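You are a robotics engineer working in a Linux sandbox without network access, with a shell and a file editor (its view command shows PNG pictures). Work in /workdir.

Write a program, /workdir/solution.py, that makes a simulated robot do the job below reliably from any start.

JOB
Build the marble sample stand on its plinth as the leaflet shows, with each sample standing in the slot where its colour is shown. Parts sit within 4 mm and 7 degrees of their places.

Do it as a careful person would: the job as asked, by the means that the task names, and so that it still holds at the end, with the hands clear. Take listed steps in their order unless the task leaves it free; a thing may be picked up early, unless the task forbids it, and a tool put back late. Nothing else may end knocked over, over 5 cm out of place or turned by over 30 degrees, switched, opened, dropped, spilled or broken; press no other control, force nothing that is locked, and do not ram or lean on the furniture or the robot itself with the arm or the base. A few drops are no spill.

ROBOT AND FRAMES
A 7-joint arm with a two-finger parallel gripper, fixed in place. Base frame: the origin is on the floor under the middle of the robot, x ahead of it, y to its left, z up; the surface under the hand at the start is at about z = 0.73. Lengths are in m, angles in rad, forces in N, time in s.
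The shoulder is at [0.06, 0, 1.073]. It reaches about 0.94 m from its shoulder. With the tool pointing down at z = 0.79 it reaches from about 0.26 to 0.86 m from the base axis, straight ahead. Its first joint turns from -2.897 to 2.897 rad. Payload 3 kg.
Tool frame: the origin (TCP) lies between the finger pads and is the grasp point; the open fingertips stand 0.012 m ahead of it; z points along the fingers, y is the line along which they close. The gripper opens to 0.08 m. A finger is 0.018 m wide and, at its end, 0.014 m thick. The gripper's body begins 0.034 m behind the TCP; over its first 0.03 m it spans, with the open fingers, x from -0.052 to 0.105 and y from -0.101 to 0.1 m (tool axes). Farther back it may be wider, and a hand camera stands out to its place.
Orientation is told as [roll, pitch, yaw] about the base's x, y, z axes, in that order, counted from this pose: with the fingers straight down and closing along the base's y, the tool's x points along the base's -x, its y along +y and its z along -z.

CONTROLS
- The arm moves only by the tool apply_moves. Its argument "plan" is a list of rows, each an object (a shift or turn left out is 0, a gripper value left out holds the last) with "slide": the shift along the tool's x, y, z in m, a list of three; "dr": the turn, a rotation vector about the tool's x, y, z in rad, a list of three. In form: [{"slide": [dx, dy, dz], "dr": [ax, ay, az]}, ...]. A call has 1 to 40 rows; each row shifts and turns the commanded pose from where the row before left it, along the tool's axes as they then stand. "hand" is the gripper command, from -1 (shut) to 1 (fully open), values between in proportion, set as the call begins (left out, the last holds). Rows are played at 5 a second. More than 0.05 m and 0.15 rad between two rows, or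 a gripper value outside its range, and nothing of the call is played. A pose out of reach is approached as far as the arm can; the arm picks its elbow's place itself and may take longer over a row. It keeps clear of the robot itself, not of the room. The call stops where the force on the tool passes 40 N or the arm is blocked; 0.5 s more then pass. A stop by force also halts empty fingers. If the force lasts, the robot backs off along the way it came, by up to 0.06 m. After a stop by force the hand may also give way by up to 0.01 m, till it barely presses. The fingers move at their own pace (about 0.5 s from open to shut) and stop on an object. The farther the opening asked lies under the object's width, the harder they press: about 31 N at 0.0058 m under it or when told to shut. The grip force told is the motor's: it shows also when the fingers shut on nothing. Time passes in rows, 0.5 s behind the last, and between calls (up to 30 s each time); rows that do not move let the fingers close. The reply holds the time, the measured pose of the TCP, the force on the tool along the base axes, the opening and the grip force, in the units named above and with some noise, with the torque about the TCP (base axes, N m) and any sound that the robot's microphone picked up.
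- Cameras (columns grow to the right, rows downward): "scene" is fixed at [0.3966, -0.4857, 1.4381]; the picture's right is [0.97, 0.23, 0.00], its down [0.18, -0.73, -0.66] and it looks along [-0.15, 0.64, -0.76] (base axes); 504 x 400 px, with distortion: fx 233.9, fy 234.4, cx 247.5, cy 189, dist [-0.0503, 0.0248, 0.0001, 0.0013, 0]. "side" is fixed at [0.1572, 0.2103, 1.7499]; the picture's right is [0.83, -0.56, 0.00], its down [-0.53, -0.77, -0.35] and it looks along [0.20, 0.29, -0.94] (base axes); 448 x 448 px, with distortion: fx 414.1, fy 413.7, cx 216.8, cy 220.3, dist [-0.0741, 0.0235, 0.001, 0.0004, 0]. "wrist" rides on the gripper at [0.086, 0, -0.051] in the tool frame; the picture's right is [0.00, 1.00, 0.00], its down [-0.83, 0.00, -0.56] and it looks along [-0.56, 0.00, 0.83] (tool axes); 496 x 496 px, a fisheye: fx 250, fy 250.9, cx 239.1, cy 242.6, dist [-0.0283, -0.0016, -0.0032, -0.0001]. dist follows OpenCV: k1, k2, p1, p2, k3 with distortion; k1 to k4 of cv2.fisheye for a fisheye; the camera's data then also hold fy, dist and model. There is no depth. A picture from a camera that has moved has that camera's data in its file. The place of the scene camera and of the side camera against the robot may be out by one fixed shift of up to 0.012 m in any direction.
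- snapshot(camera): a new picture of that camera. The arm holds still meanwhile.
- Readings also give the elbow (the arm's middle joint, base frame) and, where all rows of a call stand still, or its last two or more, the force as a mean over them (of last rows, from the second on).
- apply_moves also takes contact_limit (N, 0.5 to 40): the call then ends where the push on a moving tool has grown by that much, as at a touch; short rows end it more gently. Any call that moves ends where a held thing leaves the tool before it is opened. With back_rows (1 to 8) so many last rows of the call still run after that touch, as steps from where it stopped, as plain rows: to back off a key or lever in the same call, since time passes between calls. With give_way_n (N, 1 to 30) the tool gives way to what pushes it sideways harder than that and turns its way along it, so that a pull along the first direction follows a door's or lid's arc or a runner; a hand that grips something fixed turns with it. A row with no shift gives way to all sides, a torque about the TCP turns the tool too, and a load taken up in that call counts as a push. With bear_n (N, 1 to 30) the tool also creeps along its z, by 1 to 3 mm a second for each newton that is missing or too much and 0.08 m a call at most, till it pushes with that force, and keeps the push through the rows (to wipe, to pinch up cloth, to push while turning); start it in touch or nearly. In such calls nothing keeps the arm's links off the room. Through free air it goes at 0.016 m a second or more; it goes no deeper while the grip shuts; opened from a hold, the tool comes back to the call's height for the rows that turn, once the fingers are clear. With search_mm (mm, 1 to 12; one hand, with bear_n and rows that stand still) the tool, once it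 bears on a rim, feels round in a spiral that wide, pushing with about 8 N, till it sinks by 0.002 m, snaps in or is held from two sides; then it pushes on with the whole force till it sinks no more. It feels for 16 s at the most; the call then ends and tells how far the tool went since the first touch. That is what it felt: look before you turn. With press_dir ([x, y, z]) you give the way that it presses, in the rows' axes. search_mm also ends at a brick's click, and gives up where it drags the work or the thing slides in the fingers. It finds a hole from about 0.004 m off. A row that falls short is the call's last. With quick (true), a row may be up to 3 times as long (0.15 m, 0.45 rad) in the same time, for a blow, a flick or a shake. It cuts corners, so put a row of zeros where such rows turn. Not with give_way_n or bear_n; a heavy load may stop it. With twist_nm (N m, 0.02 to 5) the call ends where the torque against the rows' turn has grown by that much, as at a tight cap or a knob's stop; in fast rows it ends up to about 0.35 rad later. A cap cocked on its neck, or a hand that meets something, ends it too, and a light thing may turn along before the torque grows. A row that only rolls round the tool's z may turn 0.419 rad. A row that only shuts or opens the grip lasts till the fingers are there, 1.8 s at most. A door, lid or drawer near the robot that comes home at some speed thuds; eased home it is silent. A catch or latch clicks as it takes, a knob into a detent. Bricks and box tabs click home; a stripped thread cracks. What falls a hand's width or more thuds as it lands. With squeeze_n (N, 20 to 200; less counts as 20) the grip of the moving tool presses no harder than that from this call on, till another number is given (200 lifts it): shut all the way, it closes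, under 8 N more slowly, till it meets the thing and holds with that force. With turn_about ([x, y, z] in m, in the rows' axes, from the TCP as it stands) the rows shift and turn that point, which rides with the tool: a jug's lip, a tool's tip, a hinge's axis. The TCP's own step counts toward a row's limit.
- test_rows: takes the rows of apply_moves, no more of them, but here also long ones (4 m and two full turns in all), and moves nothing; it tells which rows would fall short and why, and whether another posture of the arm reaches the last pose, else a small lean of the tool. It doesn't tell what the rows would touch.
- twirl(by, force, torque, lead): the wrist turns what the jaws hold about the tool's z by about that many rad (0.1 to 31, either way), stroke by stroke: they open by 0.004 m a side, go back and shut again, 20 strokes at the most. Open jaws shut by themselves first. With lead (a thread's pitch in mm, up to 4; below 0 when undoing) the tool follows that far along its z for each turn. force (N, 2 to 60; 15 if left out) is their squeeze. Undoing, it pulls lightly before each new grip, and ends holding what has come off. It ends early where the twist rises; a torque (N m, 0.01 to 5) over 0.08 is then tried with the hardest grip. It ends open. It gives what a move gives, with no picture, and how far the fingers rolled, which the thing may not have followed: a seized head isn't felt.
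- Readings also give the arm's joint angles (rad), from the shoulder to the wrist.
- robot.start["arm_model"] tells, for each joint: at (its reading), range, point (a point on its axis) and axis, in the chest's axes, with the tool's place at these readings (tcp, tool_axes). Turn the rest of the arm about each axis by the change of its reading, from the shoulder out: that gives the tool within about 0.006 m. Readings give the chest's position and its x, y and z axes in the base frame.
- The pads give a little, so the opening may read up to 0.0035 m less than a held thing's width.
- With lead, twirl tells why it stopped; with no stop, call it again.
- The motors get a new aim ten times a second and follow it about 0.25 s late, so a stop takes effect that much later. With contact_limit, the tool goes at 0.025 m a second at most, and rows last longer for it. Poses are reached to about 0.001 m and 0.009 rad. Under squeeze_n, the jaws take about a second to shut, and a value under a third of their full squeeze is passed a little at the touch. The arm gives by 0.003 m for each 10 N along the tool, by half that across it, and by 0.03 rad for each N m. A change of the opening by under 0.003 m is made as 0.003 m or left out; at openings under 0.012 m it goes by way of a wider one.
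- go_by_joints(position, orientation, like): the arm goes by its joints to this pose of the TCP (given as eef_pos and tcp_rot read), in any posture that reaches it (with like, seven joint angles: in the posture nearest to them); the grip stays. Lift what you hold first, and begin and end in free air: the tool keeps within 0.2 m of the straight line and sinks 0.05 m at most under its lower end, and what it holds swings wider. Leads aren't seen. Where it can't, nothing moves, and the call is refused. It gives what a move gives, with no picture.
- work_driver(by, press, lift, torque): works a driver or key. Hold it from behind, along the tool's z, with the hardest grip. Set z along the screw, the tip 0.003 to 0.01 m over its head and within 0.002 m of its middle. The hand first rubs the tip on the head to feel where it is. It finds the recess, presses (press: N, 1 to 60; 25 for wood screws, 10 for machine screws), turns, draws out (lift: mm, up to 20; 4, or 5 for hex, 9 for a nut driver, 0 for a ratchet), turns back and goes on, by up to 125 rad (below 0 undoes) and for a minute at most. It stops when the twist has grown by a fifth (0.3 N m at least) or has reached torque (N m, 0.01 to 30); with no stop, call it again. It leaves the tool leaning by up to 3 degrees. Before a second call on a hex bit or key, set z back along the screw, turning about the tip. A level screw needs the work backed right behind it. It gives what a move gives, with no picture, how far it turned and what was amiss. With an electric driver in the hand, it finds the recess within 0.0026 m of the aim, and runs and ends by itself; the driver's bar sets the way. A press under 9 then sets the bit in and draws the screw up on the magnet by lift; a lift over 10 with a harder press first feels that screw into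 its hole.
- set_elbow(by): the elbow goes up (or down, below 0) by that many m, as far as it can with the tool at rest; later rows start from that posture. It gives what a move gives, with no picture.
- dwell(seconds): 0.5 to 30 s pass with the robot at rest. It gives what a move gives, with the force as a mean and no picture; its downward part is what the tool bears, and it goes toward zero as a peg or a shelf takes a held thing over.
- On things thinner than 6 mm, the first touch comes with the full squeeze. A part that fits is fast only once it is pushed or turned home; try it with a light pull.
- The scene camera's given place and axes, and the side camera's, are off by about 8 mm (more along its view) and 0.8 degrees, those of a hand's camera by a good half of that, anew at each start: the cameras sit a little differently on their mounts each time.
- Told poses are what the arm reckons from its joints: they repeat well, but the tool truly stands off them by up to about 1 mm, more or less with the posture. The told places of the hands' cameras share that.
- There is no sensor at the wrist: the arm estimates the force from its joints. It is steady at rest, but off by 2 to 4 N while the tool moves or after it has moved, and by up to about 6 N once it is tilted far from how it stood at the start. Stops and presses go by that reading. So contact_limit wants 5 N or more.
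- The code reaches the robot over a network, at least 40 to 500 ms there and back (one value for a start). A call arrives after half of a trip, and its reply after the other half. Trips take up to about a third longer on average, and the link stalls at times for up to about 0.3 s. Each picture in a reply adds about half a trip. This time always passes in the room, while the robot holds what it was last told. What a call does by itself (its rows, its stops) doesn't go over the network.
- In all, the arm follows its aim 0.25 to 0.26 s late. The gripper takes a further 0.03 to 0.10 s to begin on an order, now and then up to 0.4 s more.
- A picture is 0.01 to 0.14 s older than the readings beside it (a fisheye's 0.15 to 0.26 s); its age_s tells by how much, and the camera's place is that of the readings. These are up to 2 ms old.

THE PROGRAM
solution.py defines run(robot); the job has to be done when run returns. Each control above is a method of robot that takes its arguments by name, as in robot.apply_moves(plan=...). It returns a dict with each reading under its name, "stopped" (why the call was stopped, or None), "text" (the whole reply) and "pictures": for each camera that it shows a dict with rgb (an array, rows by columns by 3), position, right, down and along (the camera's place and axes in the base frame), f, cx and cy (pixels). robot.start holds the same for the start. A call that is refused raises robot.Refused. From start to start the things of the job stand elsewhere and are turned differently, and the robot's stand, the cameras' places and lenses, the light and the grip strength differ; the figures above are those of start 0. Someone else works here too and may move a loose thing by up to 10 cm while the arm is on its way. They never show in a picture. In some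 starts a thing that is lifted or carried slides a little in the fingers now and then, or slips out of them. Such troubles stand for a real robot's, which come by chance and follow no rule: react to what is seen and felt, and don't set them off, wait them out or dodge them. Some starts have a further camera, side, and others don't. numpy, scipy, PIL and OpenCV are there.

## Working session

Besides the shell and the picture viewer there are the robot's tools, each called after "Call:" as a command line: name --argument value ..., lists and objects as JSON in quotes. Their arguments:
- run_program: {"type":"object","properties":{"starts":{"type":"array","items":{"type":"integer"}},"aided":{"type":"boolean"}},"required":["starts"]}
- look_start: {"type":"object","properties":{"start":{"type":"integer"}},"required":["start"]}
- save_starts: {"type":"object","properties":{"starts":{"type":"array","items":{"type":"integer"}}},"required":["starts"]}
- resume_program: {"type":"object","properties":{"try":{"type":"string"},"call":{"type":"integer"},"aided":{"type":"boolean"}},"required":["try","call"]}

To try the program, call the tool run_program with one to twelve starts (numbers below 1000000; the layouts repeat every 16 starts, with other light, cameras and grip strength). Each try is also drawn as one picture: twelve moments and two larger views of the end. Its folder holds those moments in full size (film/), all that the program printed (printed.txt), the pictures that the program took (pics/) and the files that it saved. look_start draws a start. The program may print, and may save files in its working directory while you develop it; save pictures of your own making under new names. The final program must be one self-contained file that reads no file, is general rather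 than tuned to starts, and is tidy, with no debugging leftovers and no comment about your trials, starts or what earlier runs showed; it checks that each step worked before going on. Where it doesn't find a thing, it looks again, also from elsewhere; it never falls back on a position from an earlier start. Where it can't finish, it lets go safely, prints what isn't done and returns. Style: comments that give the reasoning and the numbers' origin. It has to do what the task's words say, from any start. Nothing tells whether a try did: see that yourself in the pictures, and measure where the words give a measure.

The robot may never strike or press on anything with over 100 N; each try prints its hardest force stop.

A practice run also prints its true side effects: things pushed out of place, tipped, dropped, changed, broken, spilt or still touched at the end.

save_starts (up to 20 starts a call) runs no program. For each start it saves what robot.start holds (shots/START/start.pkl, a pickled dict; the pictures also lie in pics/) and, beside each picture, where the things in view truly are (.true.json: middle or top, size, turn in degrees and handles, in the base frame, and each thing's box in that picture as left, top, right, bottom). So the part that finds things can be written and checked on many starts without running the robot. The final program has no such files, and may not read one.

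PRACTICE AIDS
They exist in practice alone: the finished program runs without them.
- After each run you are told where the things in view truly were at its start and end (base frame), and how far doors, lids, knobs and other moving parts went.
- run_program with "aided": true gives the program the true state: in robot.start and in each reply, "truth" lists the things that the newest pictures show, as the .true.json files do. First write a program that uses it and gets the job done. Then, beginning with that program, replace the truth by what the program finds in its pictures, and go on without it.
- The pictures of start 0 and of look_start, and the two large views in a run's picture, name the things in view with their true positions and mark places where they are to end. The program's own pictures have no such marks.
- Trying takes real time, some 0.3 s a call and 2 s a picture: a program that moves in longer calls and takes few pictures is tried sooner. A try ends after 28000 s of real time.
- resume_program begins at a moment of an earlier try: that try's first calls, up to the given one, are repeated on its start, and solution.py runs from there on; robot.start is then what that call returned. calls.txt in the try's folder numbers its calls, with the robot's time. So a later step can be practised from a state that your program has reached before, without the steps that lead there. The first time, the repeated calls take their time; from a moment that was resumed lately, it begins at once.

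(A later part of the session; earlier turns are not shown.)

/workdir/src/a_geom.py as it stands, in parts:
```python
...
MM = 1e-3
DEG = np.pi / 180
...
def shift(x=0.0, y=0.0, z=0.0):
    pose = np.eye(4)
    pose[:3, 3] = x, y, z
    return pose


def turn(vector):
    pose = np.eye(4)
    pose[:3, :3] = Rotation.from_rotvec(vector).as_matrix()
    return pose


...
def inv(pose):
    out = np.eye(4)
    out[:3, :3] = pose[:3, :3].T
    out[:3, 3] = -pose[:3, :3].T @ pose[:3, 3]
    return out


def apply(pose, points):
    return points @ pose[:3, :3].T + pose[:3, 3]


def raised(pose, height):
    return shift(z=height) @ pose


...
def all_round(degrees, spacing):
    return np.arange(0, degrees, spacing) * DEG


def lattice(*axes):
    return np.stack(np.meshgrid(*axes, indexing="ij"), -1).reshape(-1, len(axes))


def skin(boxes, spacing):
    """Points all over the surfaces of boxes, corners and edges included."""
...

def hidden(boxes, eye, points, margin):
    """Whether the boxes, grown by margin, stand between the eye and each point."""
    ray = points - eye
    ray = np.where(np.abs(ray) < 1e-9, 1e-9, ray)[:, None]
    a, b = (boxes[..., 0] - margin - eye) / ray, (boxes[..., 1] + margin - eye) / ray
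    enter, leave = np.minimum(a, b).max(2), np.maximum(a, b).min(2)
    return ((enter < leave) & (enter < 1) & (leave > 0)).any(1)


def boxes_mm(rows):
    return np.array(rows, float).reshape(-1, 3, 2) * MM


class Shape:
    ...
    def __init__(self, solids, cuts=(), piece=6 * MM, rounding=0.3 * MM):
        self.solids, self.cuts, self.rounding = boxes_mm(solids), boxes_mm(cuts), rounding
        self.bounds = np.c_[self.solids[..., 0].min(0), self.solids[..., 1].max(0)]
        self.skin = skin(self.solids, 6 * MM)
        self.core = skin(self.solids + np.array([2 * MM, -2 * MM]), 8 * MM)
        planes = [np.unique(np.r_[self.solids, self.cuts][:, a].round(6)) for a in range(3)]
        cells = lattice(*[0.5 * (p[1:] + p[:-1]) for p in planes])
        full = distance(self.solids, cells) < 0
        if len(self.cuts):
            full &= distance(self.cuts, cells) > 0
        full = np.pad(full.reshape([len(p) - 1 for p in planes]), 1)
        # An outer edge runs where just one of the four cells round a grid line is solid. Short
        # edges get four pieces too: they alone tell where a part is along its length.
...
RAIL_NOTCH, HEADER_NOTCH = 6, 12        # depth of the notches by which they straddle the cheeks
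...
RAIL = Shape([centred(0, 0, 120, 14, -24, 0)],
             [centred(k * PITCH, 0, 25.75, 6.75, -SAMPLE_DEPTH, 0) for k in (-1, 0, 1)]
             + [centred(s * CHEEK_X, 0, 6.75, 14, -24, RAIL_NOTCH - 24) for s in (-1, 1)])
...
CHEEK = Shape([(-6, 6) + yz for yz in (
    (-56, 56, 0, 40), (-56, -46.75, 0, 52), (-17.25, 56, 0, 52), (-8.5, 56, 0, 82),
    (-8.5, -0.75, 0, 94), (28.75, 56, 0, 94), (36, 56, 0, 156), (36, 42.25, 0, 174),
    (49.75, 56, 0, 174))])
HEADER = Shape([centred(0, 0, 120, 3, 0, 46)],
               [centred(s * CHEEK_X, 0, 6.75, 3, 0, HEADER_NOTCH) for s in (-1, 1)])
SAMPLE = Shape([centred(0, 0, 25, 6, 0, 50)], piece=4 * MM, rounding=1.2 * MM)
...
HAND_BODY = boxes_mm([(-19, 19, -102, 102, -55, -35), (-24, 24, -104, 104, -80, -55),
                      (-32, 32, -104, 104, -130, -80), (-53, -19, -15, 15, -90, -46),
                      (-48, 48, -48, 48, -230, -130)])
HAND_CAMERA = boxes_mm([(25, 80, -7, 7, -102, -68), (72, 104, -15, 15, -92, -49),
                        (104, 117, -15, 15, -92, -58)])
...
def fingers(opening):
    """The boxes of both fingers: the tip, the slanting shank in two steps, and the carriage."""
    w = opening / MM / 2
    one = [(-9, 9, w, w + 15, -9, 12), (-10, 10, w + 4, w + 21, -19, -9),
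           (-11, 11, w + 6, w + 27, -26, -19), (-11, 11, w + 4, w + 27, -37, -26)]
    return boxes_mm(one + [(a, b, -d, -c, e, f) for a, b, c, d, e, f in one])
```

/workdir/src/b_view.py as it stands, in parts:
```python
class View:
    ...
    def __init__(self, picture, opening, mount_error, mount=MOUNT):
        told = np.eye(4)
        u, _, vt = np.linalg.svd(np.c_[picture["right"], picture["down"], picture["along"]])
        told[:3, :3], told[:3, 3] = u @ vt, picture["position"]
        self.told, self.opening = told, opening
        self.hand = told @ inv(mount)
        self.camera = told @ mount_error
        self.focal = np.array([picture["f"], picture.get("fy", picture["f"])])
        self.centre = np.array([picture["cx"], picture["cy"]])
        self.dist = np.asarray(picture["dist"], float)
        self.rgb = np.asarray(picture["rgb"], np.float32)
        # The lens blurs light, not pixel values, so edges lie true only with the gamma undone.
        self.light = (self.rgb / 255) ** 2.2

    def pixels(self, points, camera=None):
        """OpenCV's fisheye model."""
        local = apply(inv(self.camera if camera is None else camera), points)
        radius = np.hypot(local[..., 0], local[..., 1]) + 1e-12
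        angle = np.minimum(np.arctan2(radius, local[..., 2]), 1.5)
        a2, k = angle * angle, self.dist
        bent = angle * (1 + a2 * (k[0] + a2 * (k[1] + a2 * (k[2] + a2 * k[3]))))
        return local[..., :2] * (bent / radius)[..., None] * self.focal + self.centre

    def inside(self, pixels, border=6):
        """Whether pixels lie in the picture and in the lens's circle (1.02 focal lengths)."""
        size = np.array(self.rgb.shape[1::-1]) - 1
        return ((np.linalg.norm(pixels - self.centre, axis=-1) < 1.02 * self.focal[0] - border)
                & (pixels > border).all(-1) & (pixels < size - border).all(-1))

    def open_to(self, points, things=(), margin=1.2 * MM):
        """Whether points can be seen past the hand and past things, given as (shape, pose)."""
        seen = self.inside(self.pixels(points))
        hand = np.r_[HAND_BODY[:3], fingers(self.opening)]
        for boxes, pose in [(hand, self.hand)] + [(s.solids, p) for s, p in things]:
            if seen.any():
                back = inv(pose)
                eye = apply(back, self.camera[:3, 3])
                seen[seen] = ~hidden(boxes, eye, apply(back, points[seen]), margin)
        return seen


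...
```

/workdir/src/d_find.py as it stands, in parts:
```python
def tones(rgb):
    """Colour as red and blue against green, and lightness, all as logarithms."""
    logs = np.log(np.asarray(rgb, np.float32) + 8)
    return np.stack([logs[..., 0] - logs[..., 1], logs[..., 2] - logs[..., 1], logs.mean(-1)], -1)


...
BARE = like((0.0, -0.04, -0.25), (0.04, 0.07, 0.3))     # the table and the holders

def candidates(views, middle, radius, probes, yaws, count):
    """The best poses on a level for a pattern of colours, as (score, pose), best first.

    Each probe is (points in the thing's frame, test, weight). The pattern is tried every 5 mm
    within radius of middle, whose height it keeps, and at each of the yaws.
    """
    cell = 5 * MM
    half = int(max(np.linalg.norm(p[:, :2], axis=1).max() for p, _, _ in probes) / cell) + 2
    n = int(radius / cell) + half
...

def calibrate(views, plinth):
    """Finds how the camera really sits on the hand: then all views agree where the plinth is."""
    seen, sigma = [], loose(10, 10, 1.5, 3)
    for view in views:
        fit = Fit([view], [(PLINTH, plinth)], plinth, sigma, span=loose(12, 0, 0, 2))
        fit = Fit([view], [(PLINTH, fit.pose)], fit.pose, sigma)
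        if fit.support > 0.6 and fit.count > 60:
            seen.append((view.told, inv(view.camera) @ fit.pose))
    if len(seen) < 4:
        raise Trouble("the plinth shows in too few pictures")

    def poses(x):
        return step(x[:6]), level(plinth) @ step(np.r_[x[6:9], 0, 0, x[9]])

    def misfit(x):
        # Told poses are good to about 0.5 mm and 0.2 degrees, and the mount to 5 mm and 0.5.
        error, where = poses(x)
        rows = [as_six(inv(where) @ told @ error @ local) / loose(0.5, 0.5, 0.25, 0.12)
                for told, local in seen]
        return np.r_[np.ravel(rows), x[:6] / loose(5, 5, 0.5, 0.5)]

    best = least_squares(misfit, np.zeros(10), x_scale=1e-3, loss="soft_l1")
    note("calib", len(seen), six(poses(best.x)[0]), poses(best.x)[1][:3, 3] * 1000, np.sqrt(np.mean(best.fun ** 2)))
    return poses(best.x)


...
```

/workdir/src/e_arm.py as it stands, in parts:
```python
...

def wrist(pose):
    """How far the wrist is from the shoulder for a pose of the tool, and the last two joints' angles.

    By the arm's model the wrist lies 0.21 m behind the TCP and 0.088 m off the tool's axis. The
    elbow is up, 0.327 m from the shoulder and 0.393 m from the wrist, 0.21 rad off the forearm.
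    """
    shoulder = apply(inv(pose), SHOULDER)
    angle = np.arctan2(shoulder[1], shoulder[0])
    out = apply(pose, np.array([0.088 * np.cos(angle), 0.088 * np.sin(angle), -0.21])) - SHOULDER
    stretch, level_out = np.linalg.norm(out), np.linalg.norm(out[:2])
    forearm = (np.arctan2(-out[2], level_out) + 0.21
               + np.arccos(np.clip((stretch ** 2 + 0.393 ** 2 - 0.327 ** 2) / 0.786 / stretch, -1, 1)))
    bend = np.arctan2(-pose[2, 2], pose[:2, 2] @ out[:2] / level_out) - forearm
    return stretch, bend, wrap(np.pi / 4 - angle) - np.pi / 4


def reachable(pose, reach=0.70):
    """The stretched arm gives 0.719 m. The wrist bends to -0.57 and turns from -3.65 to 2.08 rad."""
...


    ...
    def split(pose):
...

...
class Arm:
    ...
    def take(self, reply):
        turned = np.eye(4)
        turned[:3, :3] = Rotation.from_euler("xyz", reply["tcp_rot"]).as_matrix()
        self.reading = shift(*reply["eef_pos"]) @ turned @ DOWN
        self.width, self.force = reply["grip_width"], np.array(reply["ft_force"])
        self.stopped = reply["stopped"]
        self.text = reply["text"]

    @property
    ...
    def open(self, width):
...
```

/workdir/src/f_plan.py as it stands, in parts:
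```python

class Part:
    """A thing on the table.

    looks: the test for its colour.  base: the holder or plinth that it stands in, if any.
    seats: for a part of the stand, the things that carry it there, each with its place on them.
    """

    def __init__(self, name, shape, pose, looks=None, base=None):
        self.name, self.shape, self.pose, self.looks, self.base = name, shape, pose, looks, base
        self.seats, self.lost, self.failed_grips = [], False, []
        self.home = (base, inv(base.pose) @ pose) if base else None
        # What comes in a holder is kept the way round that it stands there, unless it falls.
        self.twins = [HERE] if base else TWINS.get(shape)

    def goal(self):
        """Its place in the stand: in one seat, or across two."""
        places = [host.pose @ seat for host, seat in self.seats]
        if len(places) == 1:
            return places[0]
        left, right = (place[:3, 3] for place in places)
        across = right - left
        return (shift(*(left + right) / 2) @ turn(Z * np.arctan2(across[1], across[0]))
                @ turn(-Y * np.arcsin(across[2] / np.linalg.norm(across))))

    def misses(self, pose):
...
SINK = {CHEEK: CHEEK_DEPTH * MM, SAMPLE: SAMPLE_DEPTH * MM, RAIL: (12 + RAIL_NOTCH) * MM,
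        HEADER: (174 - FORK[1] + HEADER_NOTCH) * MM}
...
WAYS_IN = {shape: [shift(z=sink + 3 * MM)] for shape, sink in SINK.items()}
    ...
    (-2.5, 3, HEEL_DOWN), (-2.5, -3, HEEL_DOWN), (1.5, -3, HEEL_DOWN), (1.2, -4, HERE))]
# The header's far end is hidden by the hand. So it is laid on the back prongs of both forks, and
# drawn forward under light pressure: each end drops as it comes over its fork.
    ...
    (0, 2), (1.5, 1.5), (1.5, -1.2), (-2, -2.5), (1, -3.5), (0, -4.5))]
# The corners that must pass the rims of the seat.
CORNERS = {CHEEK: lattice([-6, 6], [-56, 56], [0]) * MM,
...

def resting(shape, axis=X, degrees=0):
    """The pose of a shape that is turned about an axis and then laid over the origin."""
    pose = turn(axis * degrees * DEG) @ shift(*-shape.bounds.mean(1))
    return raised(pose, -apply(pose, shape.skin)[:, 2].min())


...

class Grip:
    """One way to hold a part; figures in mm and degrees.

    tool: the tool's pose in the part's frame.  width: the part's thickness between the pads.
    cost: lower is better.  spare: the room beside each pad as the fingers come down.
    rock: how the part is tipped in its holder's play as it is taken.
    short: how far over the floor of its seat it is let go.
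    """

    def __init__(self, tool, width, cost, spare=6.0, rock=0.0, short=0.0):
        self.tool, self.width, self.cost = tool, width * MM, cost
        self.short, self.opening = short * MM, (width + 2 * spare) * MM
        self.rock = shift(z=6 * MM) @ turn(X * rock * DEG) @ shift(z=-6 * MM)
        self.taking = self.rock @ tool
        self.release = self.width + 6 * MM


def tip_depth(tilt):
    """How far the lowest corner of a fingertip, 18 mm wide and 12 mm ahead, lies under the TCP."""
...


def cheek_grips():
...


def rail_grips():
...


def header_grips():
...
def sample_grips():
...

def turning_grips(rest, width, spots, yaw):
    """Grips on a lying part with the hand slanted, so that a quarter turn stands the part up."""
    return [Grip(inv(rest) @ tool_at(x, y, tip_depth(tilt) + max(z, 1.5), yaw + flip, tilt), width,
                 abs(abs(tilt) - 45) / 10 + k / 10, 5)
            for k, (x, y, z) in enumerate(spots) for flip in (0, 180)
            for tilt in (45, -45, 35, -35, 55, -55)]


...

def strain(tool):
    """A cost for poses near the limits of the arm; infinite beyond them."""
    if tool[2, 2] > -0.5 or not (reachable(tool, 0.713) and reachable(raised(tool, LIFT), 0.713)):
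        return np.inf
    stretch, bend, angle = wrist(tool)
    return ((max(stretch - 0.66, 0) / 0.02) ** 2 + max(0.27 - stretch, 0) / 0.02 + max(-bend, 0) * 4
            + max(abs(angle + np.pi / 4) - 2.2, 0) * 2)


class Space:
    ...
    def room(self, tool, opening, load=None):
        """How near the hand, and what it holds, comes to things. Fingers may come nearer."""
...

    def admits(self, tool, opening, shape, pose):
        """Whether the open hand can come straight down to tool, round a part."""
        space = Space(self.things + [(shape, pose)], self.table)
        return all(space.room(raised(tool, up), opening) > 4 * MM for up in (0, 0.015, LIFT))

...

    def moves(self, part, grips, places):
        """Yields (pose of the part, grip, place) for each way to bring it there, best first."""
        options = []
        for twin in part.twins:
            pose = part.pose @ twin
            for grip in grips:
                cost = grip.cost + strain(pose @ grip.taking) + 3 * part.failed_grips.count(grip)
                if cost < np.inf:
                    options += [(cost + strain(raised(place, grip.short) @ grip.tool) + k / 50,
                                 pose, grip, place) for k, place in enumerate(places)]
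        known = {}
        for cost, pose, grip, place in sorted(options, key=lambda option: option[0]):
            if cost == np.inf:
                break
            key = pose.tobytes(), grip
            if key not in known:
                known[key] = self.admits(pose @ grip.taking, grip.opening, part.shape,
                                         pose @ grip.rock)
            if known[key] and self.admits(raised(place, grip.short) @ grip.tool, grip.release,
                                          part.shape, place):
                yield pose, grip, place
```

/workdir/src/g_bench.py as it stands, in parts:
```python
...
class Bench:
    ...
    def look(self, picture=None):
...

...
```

View /workdir/runs/016_start54/film.png

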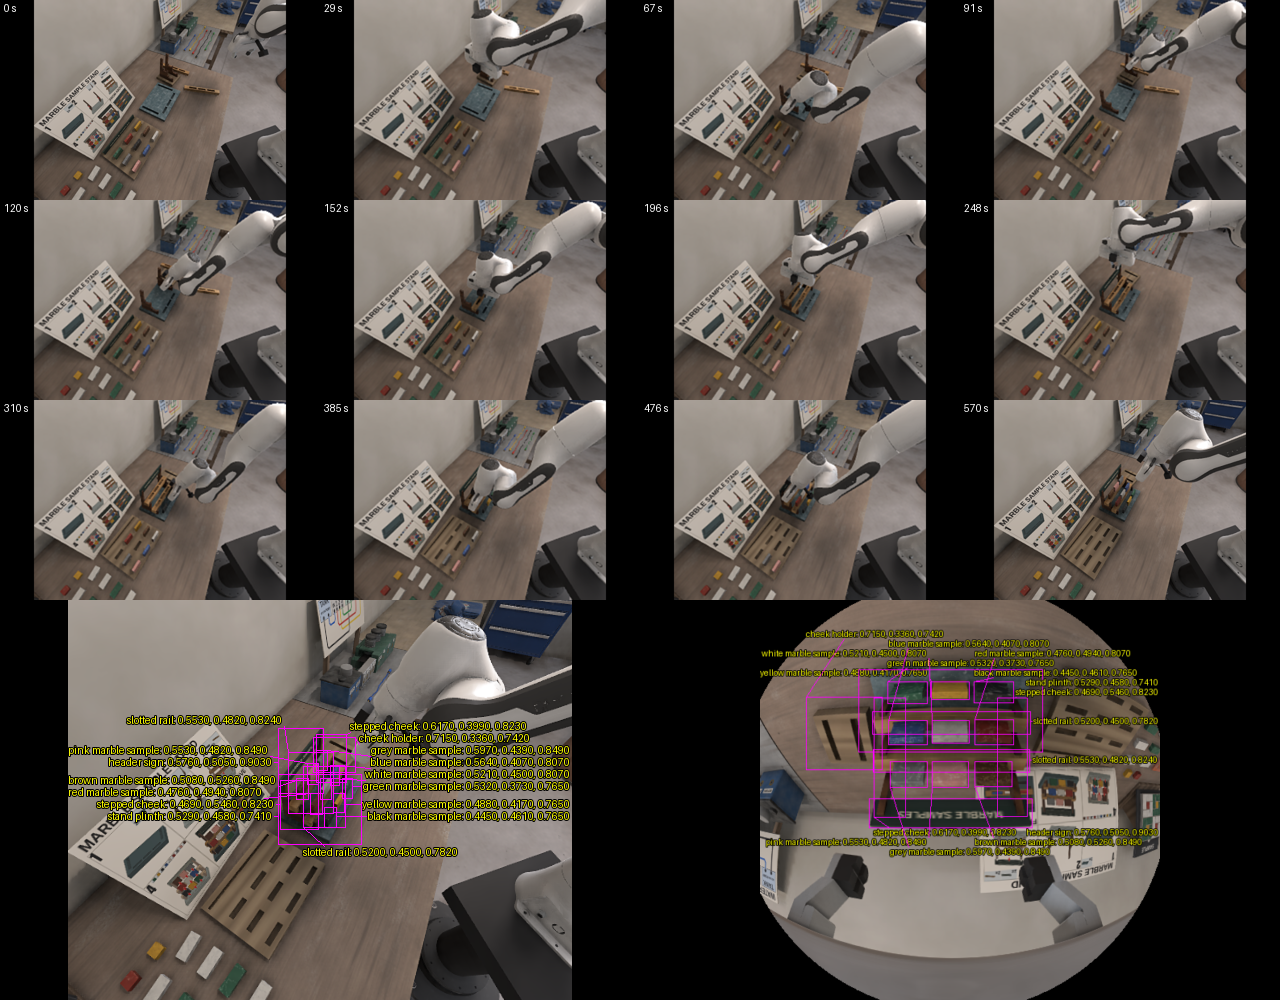

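```bash
cd /workdir; cp -r src old/src_v4
python - <<'E'
def sub(f,a,b):
    s=open(f).read(); assert s.count(a)==1,(f,a,s.count(a)); open(f,'w').write(s.replace(a,b))
def cut(f,a,b,new):
    s=open(f).read(); i=s.index(a); j=s.index(b,i) if b else len(s); open(f,'w').write(s[:i]+new+s[j:])
G,V,C,D,A,P,B,J=['src/%s.py'%n for n in 'a_geom b_view c_fit d_find e_arm f_plan g_bench h_job'.split()]
cut(G,'def hidden(','def boxes_mm','''def entry(boxes, eye, rays, margin=0.0):
    """At how many times its length each ray from the eye enters the boxes, grown by margin."""
    rays = np.where(np.abs(rays) < 1e-9, 1e-9, rays)[:, None]
    a, b = (boxes[..., 0] - margin - eye) / rays, (boxes[..., 1] + margin - eye) / rays
    enter, leave = np.minimum(a, b).max(2), np.maximum(a, b).min(2)
    return np.where((enter < leave) & (leave > 0), enter, np.inf).min(1)


def hidden(boxes, eye, points, margin):
    return entry(boxes, eye, points - eye, margin) < 1


''')
sub(G,'''        self.skin = skin(self.solids, 6 * MM)
''','''        self.centre = self.bounds.mean(1)
        self.skin = skin(self.solids, 6 * MM)
''')
cut(V,'    def pixels(','    def inside(','''    def bent(self, angle):
        """OpenCV's fisheye model: how many focal lengths off the centre a ray's picture lies."""
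        a2, k = angle * angle, self.dist
        return angle * (1 + a2 * (k[0] + a2 * (k[1] + a2 * (k[2] + a2 * k[3]))))

    def pixels(self, points):
        local = apply(inv(self.camera), points)
        radius = np.hypot(local[..., 0], local[..., 1]) + 1e-12
        bent = self.bent(np.minimum(np.arctan2(radius, local[..., 2]), 1.5))
        return local[..., :2] * (bent / radius)[..., None] * self.focal + self.centre

    def rays(self, pixels):
        """The directions in which pixels look."""
        flat, angles = (pixels - self.centre) / self.focal, np.linspace(0, 1.3, 200)
        radius = np.linalg.norm(flat, axis=1) + 1e-12
        angle = np.interp(radius, self.bent(angles), angles)
        return np.c_[flat * (np.sin(angle) / radius)[:, None], np.cos(angle)] @ self.camera[:3, :3].T

''')
sub(V,'''        hand = np.r_[HAND_BODY[:3], fingers(self.opening)]
        for boxes, pose in [(hand, self.hand)] + [(s.solids, p) for s, p in things]:''','''        for boxes, pose in [(self.hand_boxes, self.hand)] + [(s.solids, p) for s, p in things]:''')
sub(V,'''        self.told, self.opening = told, opening
''','''        self.told, self.hand_boxes = told, np.r_[HAND_BODY[:3], fingers(opening)]
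''')
sub(D,'''def calibrate(''','''class Clues:
    """What each pixel of a view says of a lost part: up to 1 where it has the part's colour, and
    down to -1 where it has that of the known thing there."""

    def __init__(self, view, part, things, table):
        self.view, self.eye, size = view, view.camera[:3, 3], view.rgb.shape[:2]
        pixels = lattice(*map(np.arange, size))[:, ::-1]
        self.rays, seen = view.rays(pixels), (tones(view.rgb) - view.table).reshape(-1, 3)
        depth, known = (table - self.eye[2]) / np.minimum(self.rays[:, 2], -1e-6), BARE(seen)
        for boxes, pose, looks in ([(view.hand_boxes, view.hand, anything)]
                                   + [(t.shape.solids, t.pose, t.looks) for t in things]):
            reached = entry(boxes, apply(inv(pose), self.eye), self.rays @ pose[:3, :3], MM)
            nearer = reached < depth
            depth[nearer], known[nearer] = reached[nearer], looks(seen[nearer])
        self.depth = (depth * view.inside(pixels)).reshape(size)
        own = part.looks(seen).reshape(size)
        # A stretch of its colour that is much larger than the part is the floor or the wall.
        wide = cv2.blur(own, (int(2.5 * np.ptp(part.shape.bounds, axis=1).max() / 0.33 * 250),) * 2)
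        self.sign = (own - np.maximum(known.reshape(size), wide).clip(0.2)) * (self.depth > 0)
        self.blurred = {px: cv2.GaussianBlur(self.sign, (0, 0), px) for px in (4, 1.5)}

    def at(self, points, blur):
        column, row = np.rint(self.view.pixels(points)).astype(int).transpose(2, 0, 1)
        where = row.clip(0, len(self.sign) - 1), column.clip(0, len(self.sign[0]) - 1)
        seen = np.linalg.norm(points - self.eye, axis=2) < self.depth[where] + 2 * MM
        return (self.blurred[blur][where] * seen).mean(1)

    def pointing(self, heights, random):
        """Points at the given heights, on the rays of pixels that speak for the part."""
        odds = self.sign.clip(1e-3).ravel().astype(float) ** 3
        rays = self.rays[random.choice(len(odds), len(heights), p=odds / odds.sum())]
        return self.eye + rays * ((heights - self.eye[2]) / np.minimum(rays[:, 2], -0.1))[:, None]


def hunt(clues, shape, rests, middle, radius):
    """Poses in which a part covers its colour in all views, as (score, pose), best first.

    Random guesses are made near each way of resting, on the table or on something up to 25 mm
    high. The best of them that differ are improved by ever smaller random steps.
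    """
    random = np.random.default_rng(0)
    points = random.choice(shape.core, 120) - shape.centre

    def score(turns, places, blur):
        spots = points @ turns.transpose(0, 2, 1) + places[:, None]
        near = np.linalg.norm(places - middle, axis=1) < radius
        return np.mean([clue.at(spots, blur) for clue in clues], 0) * near

    def jolt(count, degrees):
        return Rotation.from_rotvec(random.normal(0, degrees * DEG, (count, 3))).as_matrix()

    found, count = [], 1500 * len(clues)
    for rest in rests:
        yaws = Rotation.from_rotvec(Z * random.uniform(0, 2 * np.pi, (count, 1))).as_matrix()
        turns = yaws @ jolt(count, 6) @ rest[:3, :3]
        spots = (turns @ random.choice(points, count)[..., None])[..., 0]
        heights = (middle[2] + apply(rest, shape.centre)[2] + spots[:, 2]
                   + random.uniform(-25 * MM, 25 * MM, count).clip(0))
        places = np.vstack([clue.pointing(part, random) for clue, part in
                            zip(clues, np.split(heights, len(clues)))]) - spots
        scores = score(turns, places, 4)
        for _ in range(4):
            k = scores.argmax()
            best = turns[k], places[k]
            scores[(np.linalg.norm(places - places[k], axis=1) < 0.03)
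                   & (np.abs(turns - turns[k]).max((1, 2)) < 0.7)] = -1
            for size in np.geomspace(6, 0.5, 24):
                new = (np.r_[[best[0]], jolt(40, size) @ best[0]],
                       np.r_[[best[1]], best[1] + random.normal(0, size * MM, (40, 3))])
                marks = score(*new, 4 if size > 2 else 1.5)
                best = new[0][marks.argmax()], new[1][marks.argmax()]
            pose = shift(*best[1])
            pose[:3, :3] = best[0]
            found.append((marks.max(), pose @ shift(*-shape.centre)))
    return sorted(found, key=lambda pair: -pair[0])


def calibrate(''')
sub(D,'''def candidates(''','''def anything(seen):
    """The test for what has all colours: the leaflet's pictures."""
    return np.ones(seen.shape[:-1])


def candidates(''')
sub(A,'''def wrist(pose):''','''def over(tool, height):
    """A tool pose raised in the plane between the fingers, so that they pass a leaning part."""
    up = Z - tool[2, 1] * tool[:3, 1]
    return shift(*up * height / up[2]) @ tool


def wrist(pose):''')
sub(A,'''        self.text = reply["text"]
''','')

cut(P,'class Part:','    def goal(','''class Part:
    """A thing on the table.

    looks: the test for its colour.  base: the holder or plinth that it stands in, if any.
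    seats: for a part of the stand, the things that carry it there, each with its place on them.
    lost: whether its pose is only the last one known.
    """

    def __init__(self, name, shape, pose, looks, base=None):
        self.name, self.shape, self.pose, self.looks, self.base = name, shape, pose, looks, base
        self.seats, self.lost, self.failed_grips = [], False, []
        self.home = (base, inv(base.pose) @ pose) if base else None

    def middle(self):
        return apply(self.pose, self.shape.centre)

''')
cut(P,"# The header's far end is hidden",'# The corners that must pass','''# The far end of a rail or the header is hidden by the hand. So it is laid on the back rims of its
# seats and drawn forward under light pressure: each end drops in as it comes over its seat.
NOTCH = {RAIL: RAIL_NOTCH * MM, HEADER: HEADER_NOTCH * MM}
SWEEP = ((0, 2), (1.5, 1.5), (1.5, -1.2), (-2, -2.5), (1, -3.5), (0, -4.5))
WAYS_IN.update({shape: WAYS_IN[shape] + [shift(0, y * MM, SINK[shape] - notch + z * MM)
                                         for y, z in SWEEP] for shape, notch in NOTCH.items()})
''')
cut(P,'def resting(','class Grip:','''def resting(shape, *turns):
    """Poses of a shape laid over the origin: upright, and turned by (axis, degrees) from that."""
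    poses = [turn(axis * degrees * DEG) @ shift(*-shape.centre) for axis, degrees in ((X, 0), *turns)]
    return [raised(pose, -apply(pose, shape.skin)[:, 2].min()) for pose in poses]


# The ways in which a part can rest. One grip turns each into an earlier one.
ON_END, ON_FACE = ((Y, 90), (Y, -90)), ((X, 90), (X, -90))
RESTS = {SAMPLE: resting(SAMPLE, *ON_FACE), CHEEK: resting(CHEEK, *ON_END),
         RAIL: resting(RAIL, *ON_END, *ON_FACE, (X, 180)),
         HEADER: resting(HEADER, *ON_END, *ON_FACE)}
# The turns that leave a part's outline the same.
HALF_TURN = turn(Z * np.pi)
TWINS = {CHEEK: [HERE], HEADER: [HERE, HALF_TURN], RAIL: [HERE, HALF_TURN],
         SAMPLE: [shift(*SAMPLE.centre) @ flip @ turn(Y * angle) @ shift(*-SAMPLE.centre)
                  for flip in (HERE, HALF_TURN) for angle in all_round(360, 90)]}


''')
cut(P,'def turning_grips(','def strain(','''# The grips that put a part into the stand.
GRIPS = {CHEEK: cheek_grips(), RAIL: rail_grips(), HEADER: header_grips(), SAMPLE: sample_grips()}
# Where else a part can be pinched: the axis that the fingers close along, its width there, and
# spots in its middle plane, those near its centre of mass first.
RAIL_SPOTS = lattice([0, -31, 31, -62, 62, -88, 88], [0], [-12])
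PINCHES = {
    SAMPLE: [(Y, 12, lattice([0, -12, 12], [0], [37, 25, 13])),
             (X, 50, lattice([0], [0], [25, 33, 41, 12])), (Z, 50, lattice([0, -13, 13], [0], [25]))],
    CHEEK: [(X, 12, [(0, 10, 68), (0, -35, 28), (0, 0, 15), (0, 40, 15), (0, 46, 140)]),
            (Y, 64.5, [(0, 23.75, 68)]), (Y, 20, [(0, 46, 110), (0, 46, 140)])],
    RAIL: [(Y, 28, RAIL_SPOTS), (Z, 24, RAIL_SPOTS)],
    HEADER: [(Y, 6, lattice([0, -45, 45, -88, 88], [0], [34, 12])),
             (Z, 46, lattice([0, -45, 45, -88, 88], [0], [23]))]}


def pinches(shape, pose):
    """Grips on a part in any pose, to move it to a better place. The fingertips pass a spot by
    10 mm if there is room, and a hand tilted by about 45 degrees can give it a quarter turn."""
    grips = []
    for axis, width, spots in PINCHES[shape]:
        for closing in (pose[:3, :3] @ axis, pose[:3, :3] @ -axis):
            if abs(closing[2]) > 0.65:
                continue
            down = (closing[2] * closing - Z) / np.sqrt(1 - closing[2] ** 2)
            hand = np.eye(4)
            hand[:3, :3] = np.c_[np.cross(closing, down), closing, down]
            for k, spot in enumerate(np.array(spots) * MM):
                hand[:3, 3] = apply(pose, spot)
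                for tilt, past, spare in lattice([0, -20, 20, -40, 40, -45, 45, -50, 50],
                                                 [10, 4.5, 2], [6, 3]):
                    tool = hand @ shift(z=(past - tip_depth(tilt)) * MM) @ turn(Y * tilt * DEG)
                    cost = k / 5 + abs(tilt) / 20 + (10 - past) / 3 + (6 - spare) / 2
                    grips.append(Grip(inv(pose) @ tool, width, cost + 3 * abs(closing[2]), spare))
    return grips


BODY_SKIN = skin(np.r_[HAND_BODY, HAND_CAMERA], 6 * MM)
LIFT = 0.04     # the hand comes down this far to take a part, and goes up as far on leaving it


''')
sub(P,'reachable(raised(tool, LIFT), 0.713)','reachable(over(tool, LIFT), 0.713)')
sub(P,'space.room(raised(tool, up), opening)','space.room(over(tool, up), opening)')
cut(P,'    def moves(',None,'''    def moves(self, part, pose, grips, places):
        """Yields (grip, place) for the ways to bring a part from pose to a place, best first."""
        options = []
        for grip in grips:
            if places and (places[0] @ grip.tool)[2, 2] < -0.5:
                cost = grip.cost + strain(pose @ grip.taking) + sum(
                    np.allclose(failed.tool, grip.tool, atol=0.02) for failed in part.failed_grips)
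                options += [(cost, grip)] * bool(cost < np.inf)

        def effort(grip, place):
            return strain(raised(place, grip.short) @ grip.tool)

        for cost, grip in sorted(options, key=lambda o: o[0] + min(effort(o[1], p) for p in places[:6])):
            if self.admits(pose @ grip.taking, grip.opening, part.shape, pose @ grip.rock):
                for place in sorted(places, key=lambda place: effort(grip, place)):
                    if effort(grip, place) < np.inf and self.admits(
                            raised(place, grip.short) @ grip.tool, grip.release, part.shape, place):
                        yield grip, place
''')
E
grep -n "def " src/g_bench.py
```

```text
17:    def __init__(self, arm):
21:    def standing(self, *but):
24:    def space(self, *but):
27:    def group(self, base):
30:    def look(self, picture=None):
36:    def look_from(self, spots, frame):
45:    def find_plinth(self, picture):
65:    def find_kit(self, views):
67:        def fits(name, body, probes, height, yaws, need, count=1):
88:    def survey(self, picture):
103:    def list_parts(self, views, rack, holder, leaflet, *rails):
142:    def follow(self, view, base, held=()):
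157:    def relocate(self, view, base, held=()):
170:    def refit(self, view, part, pose, sigma, span=None, held=()):
175:    def colour_shows(self, view, part, pose):
181:    def confirm(self, view, part):
194:    def spot(self, view, part):
223:    def free_places(self, part, rest):
232:    def plan(self, part):
```

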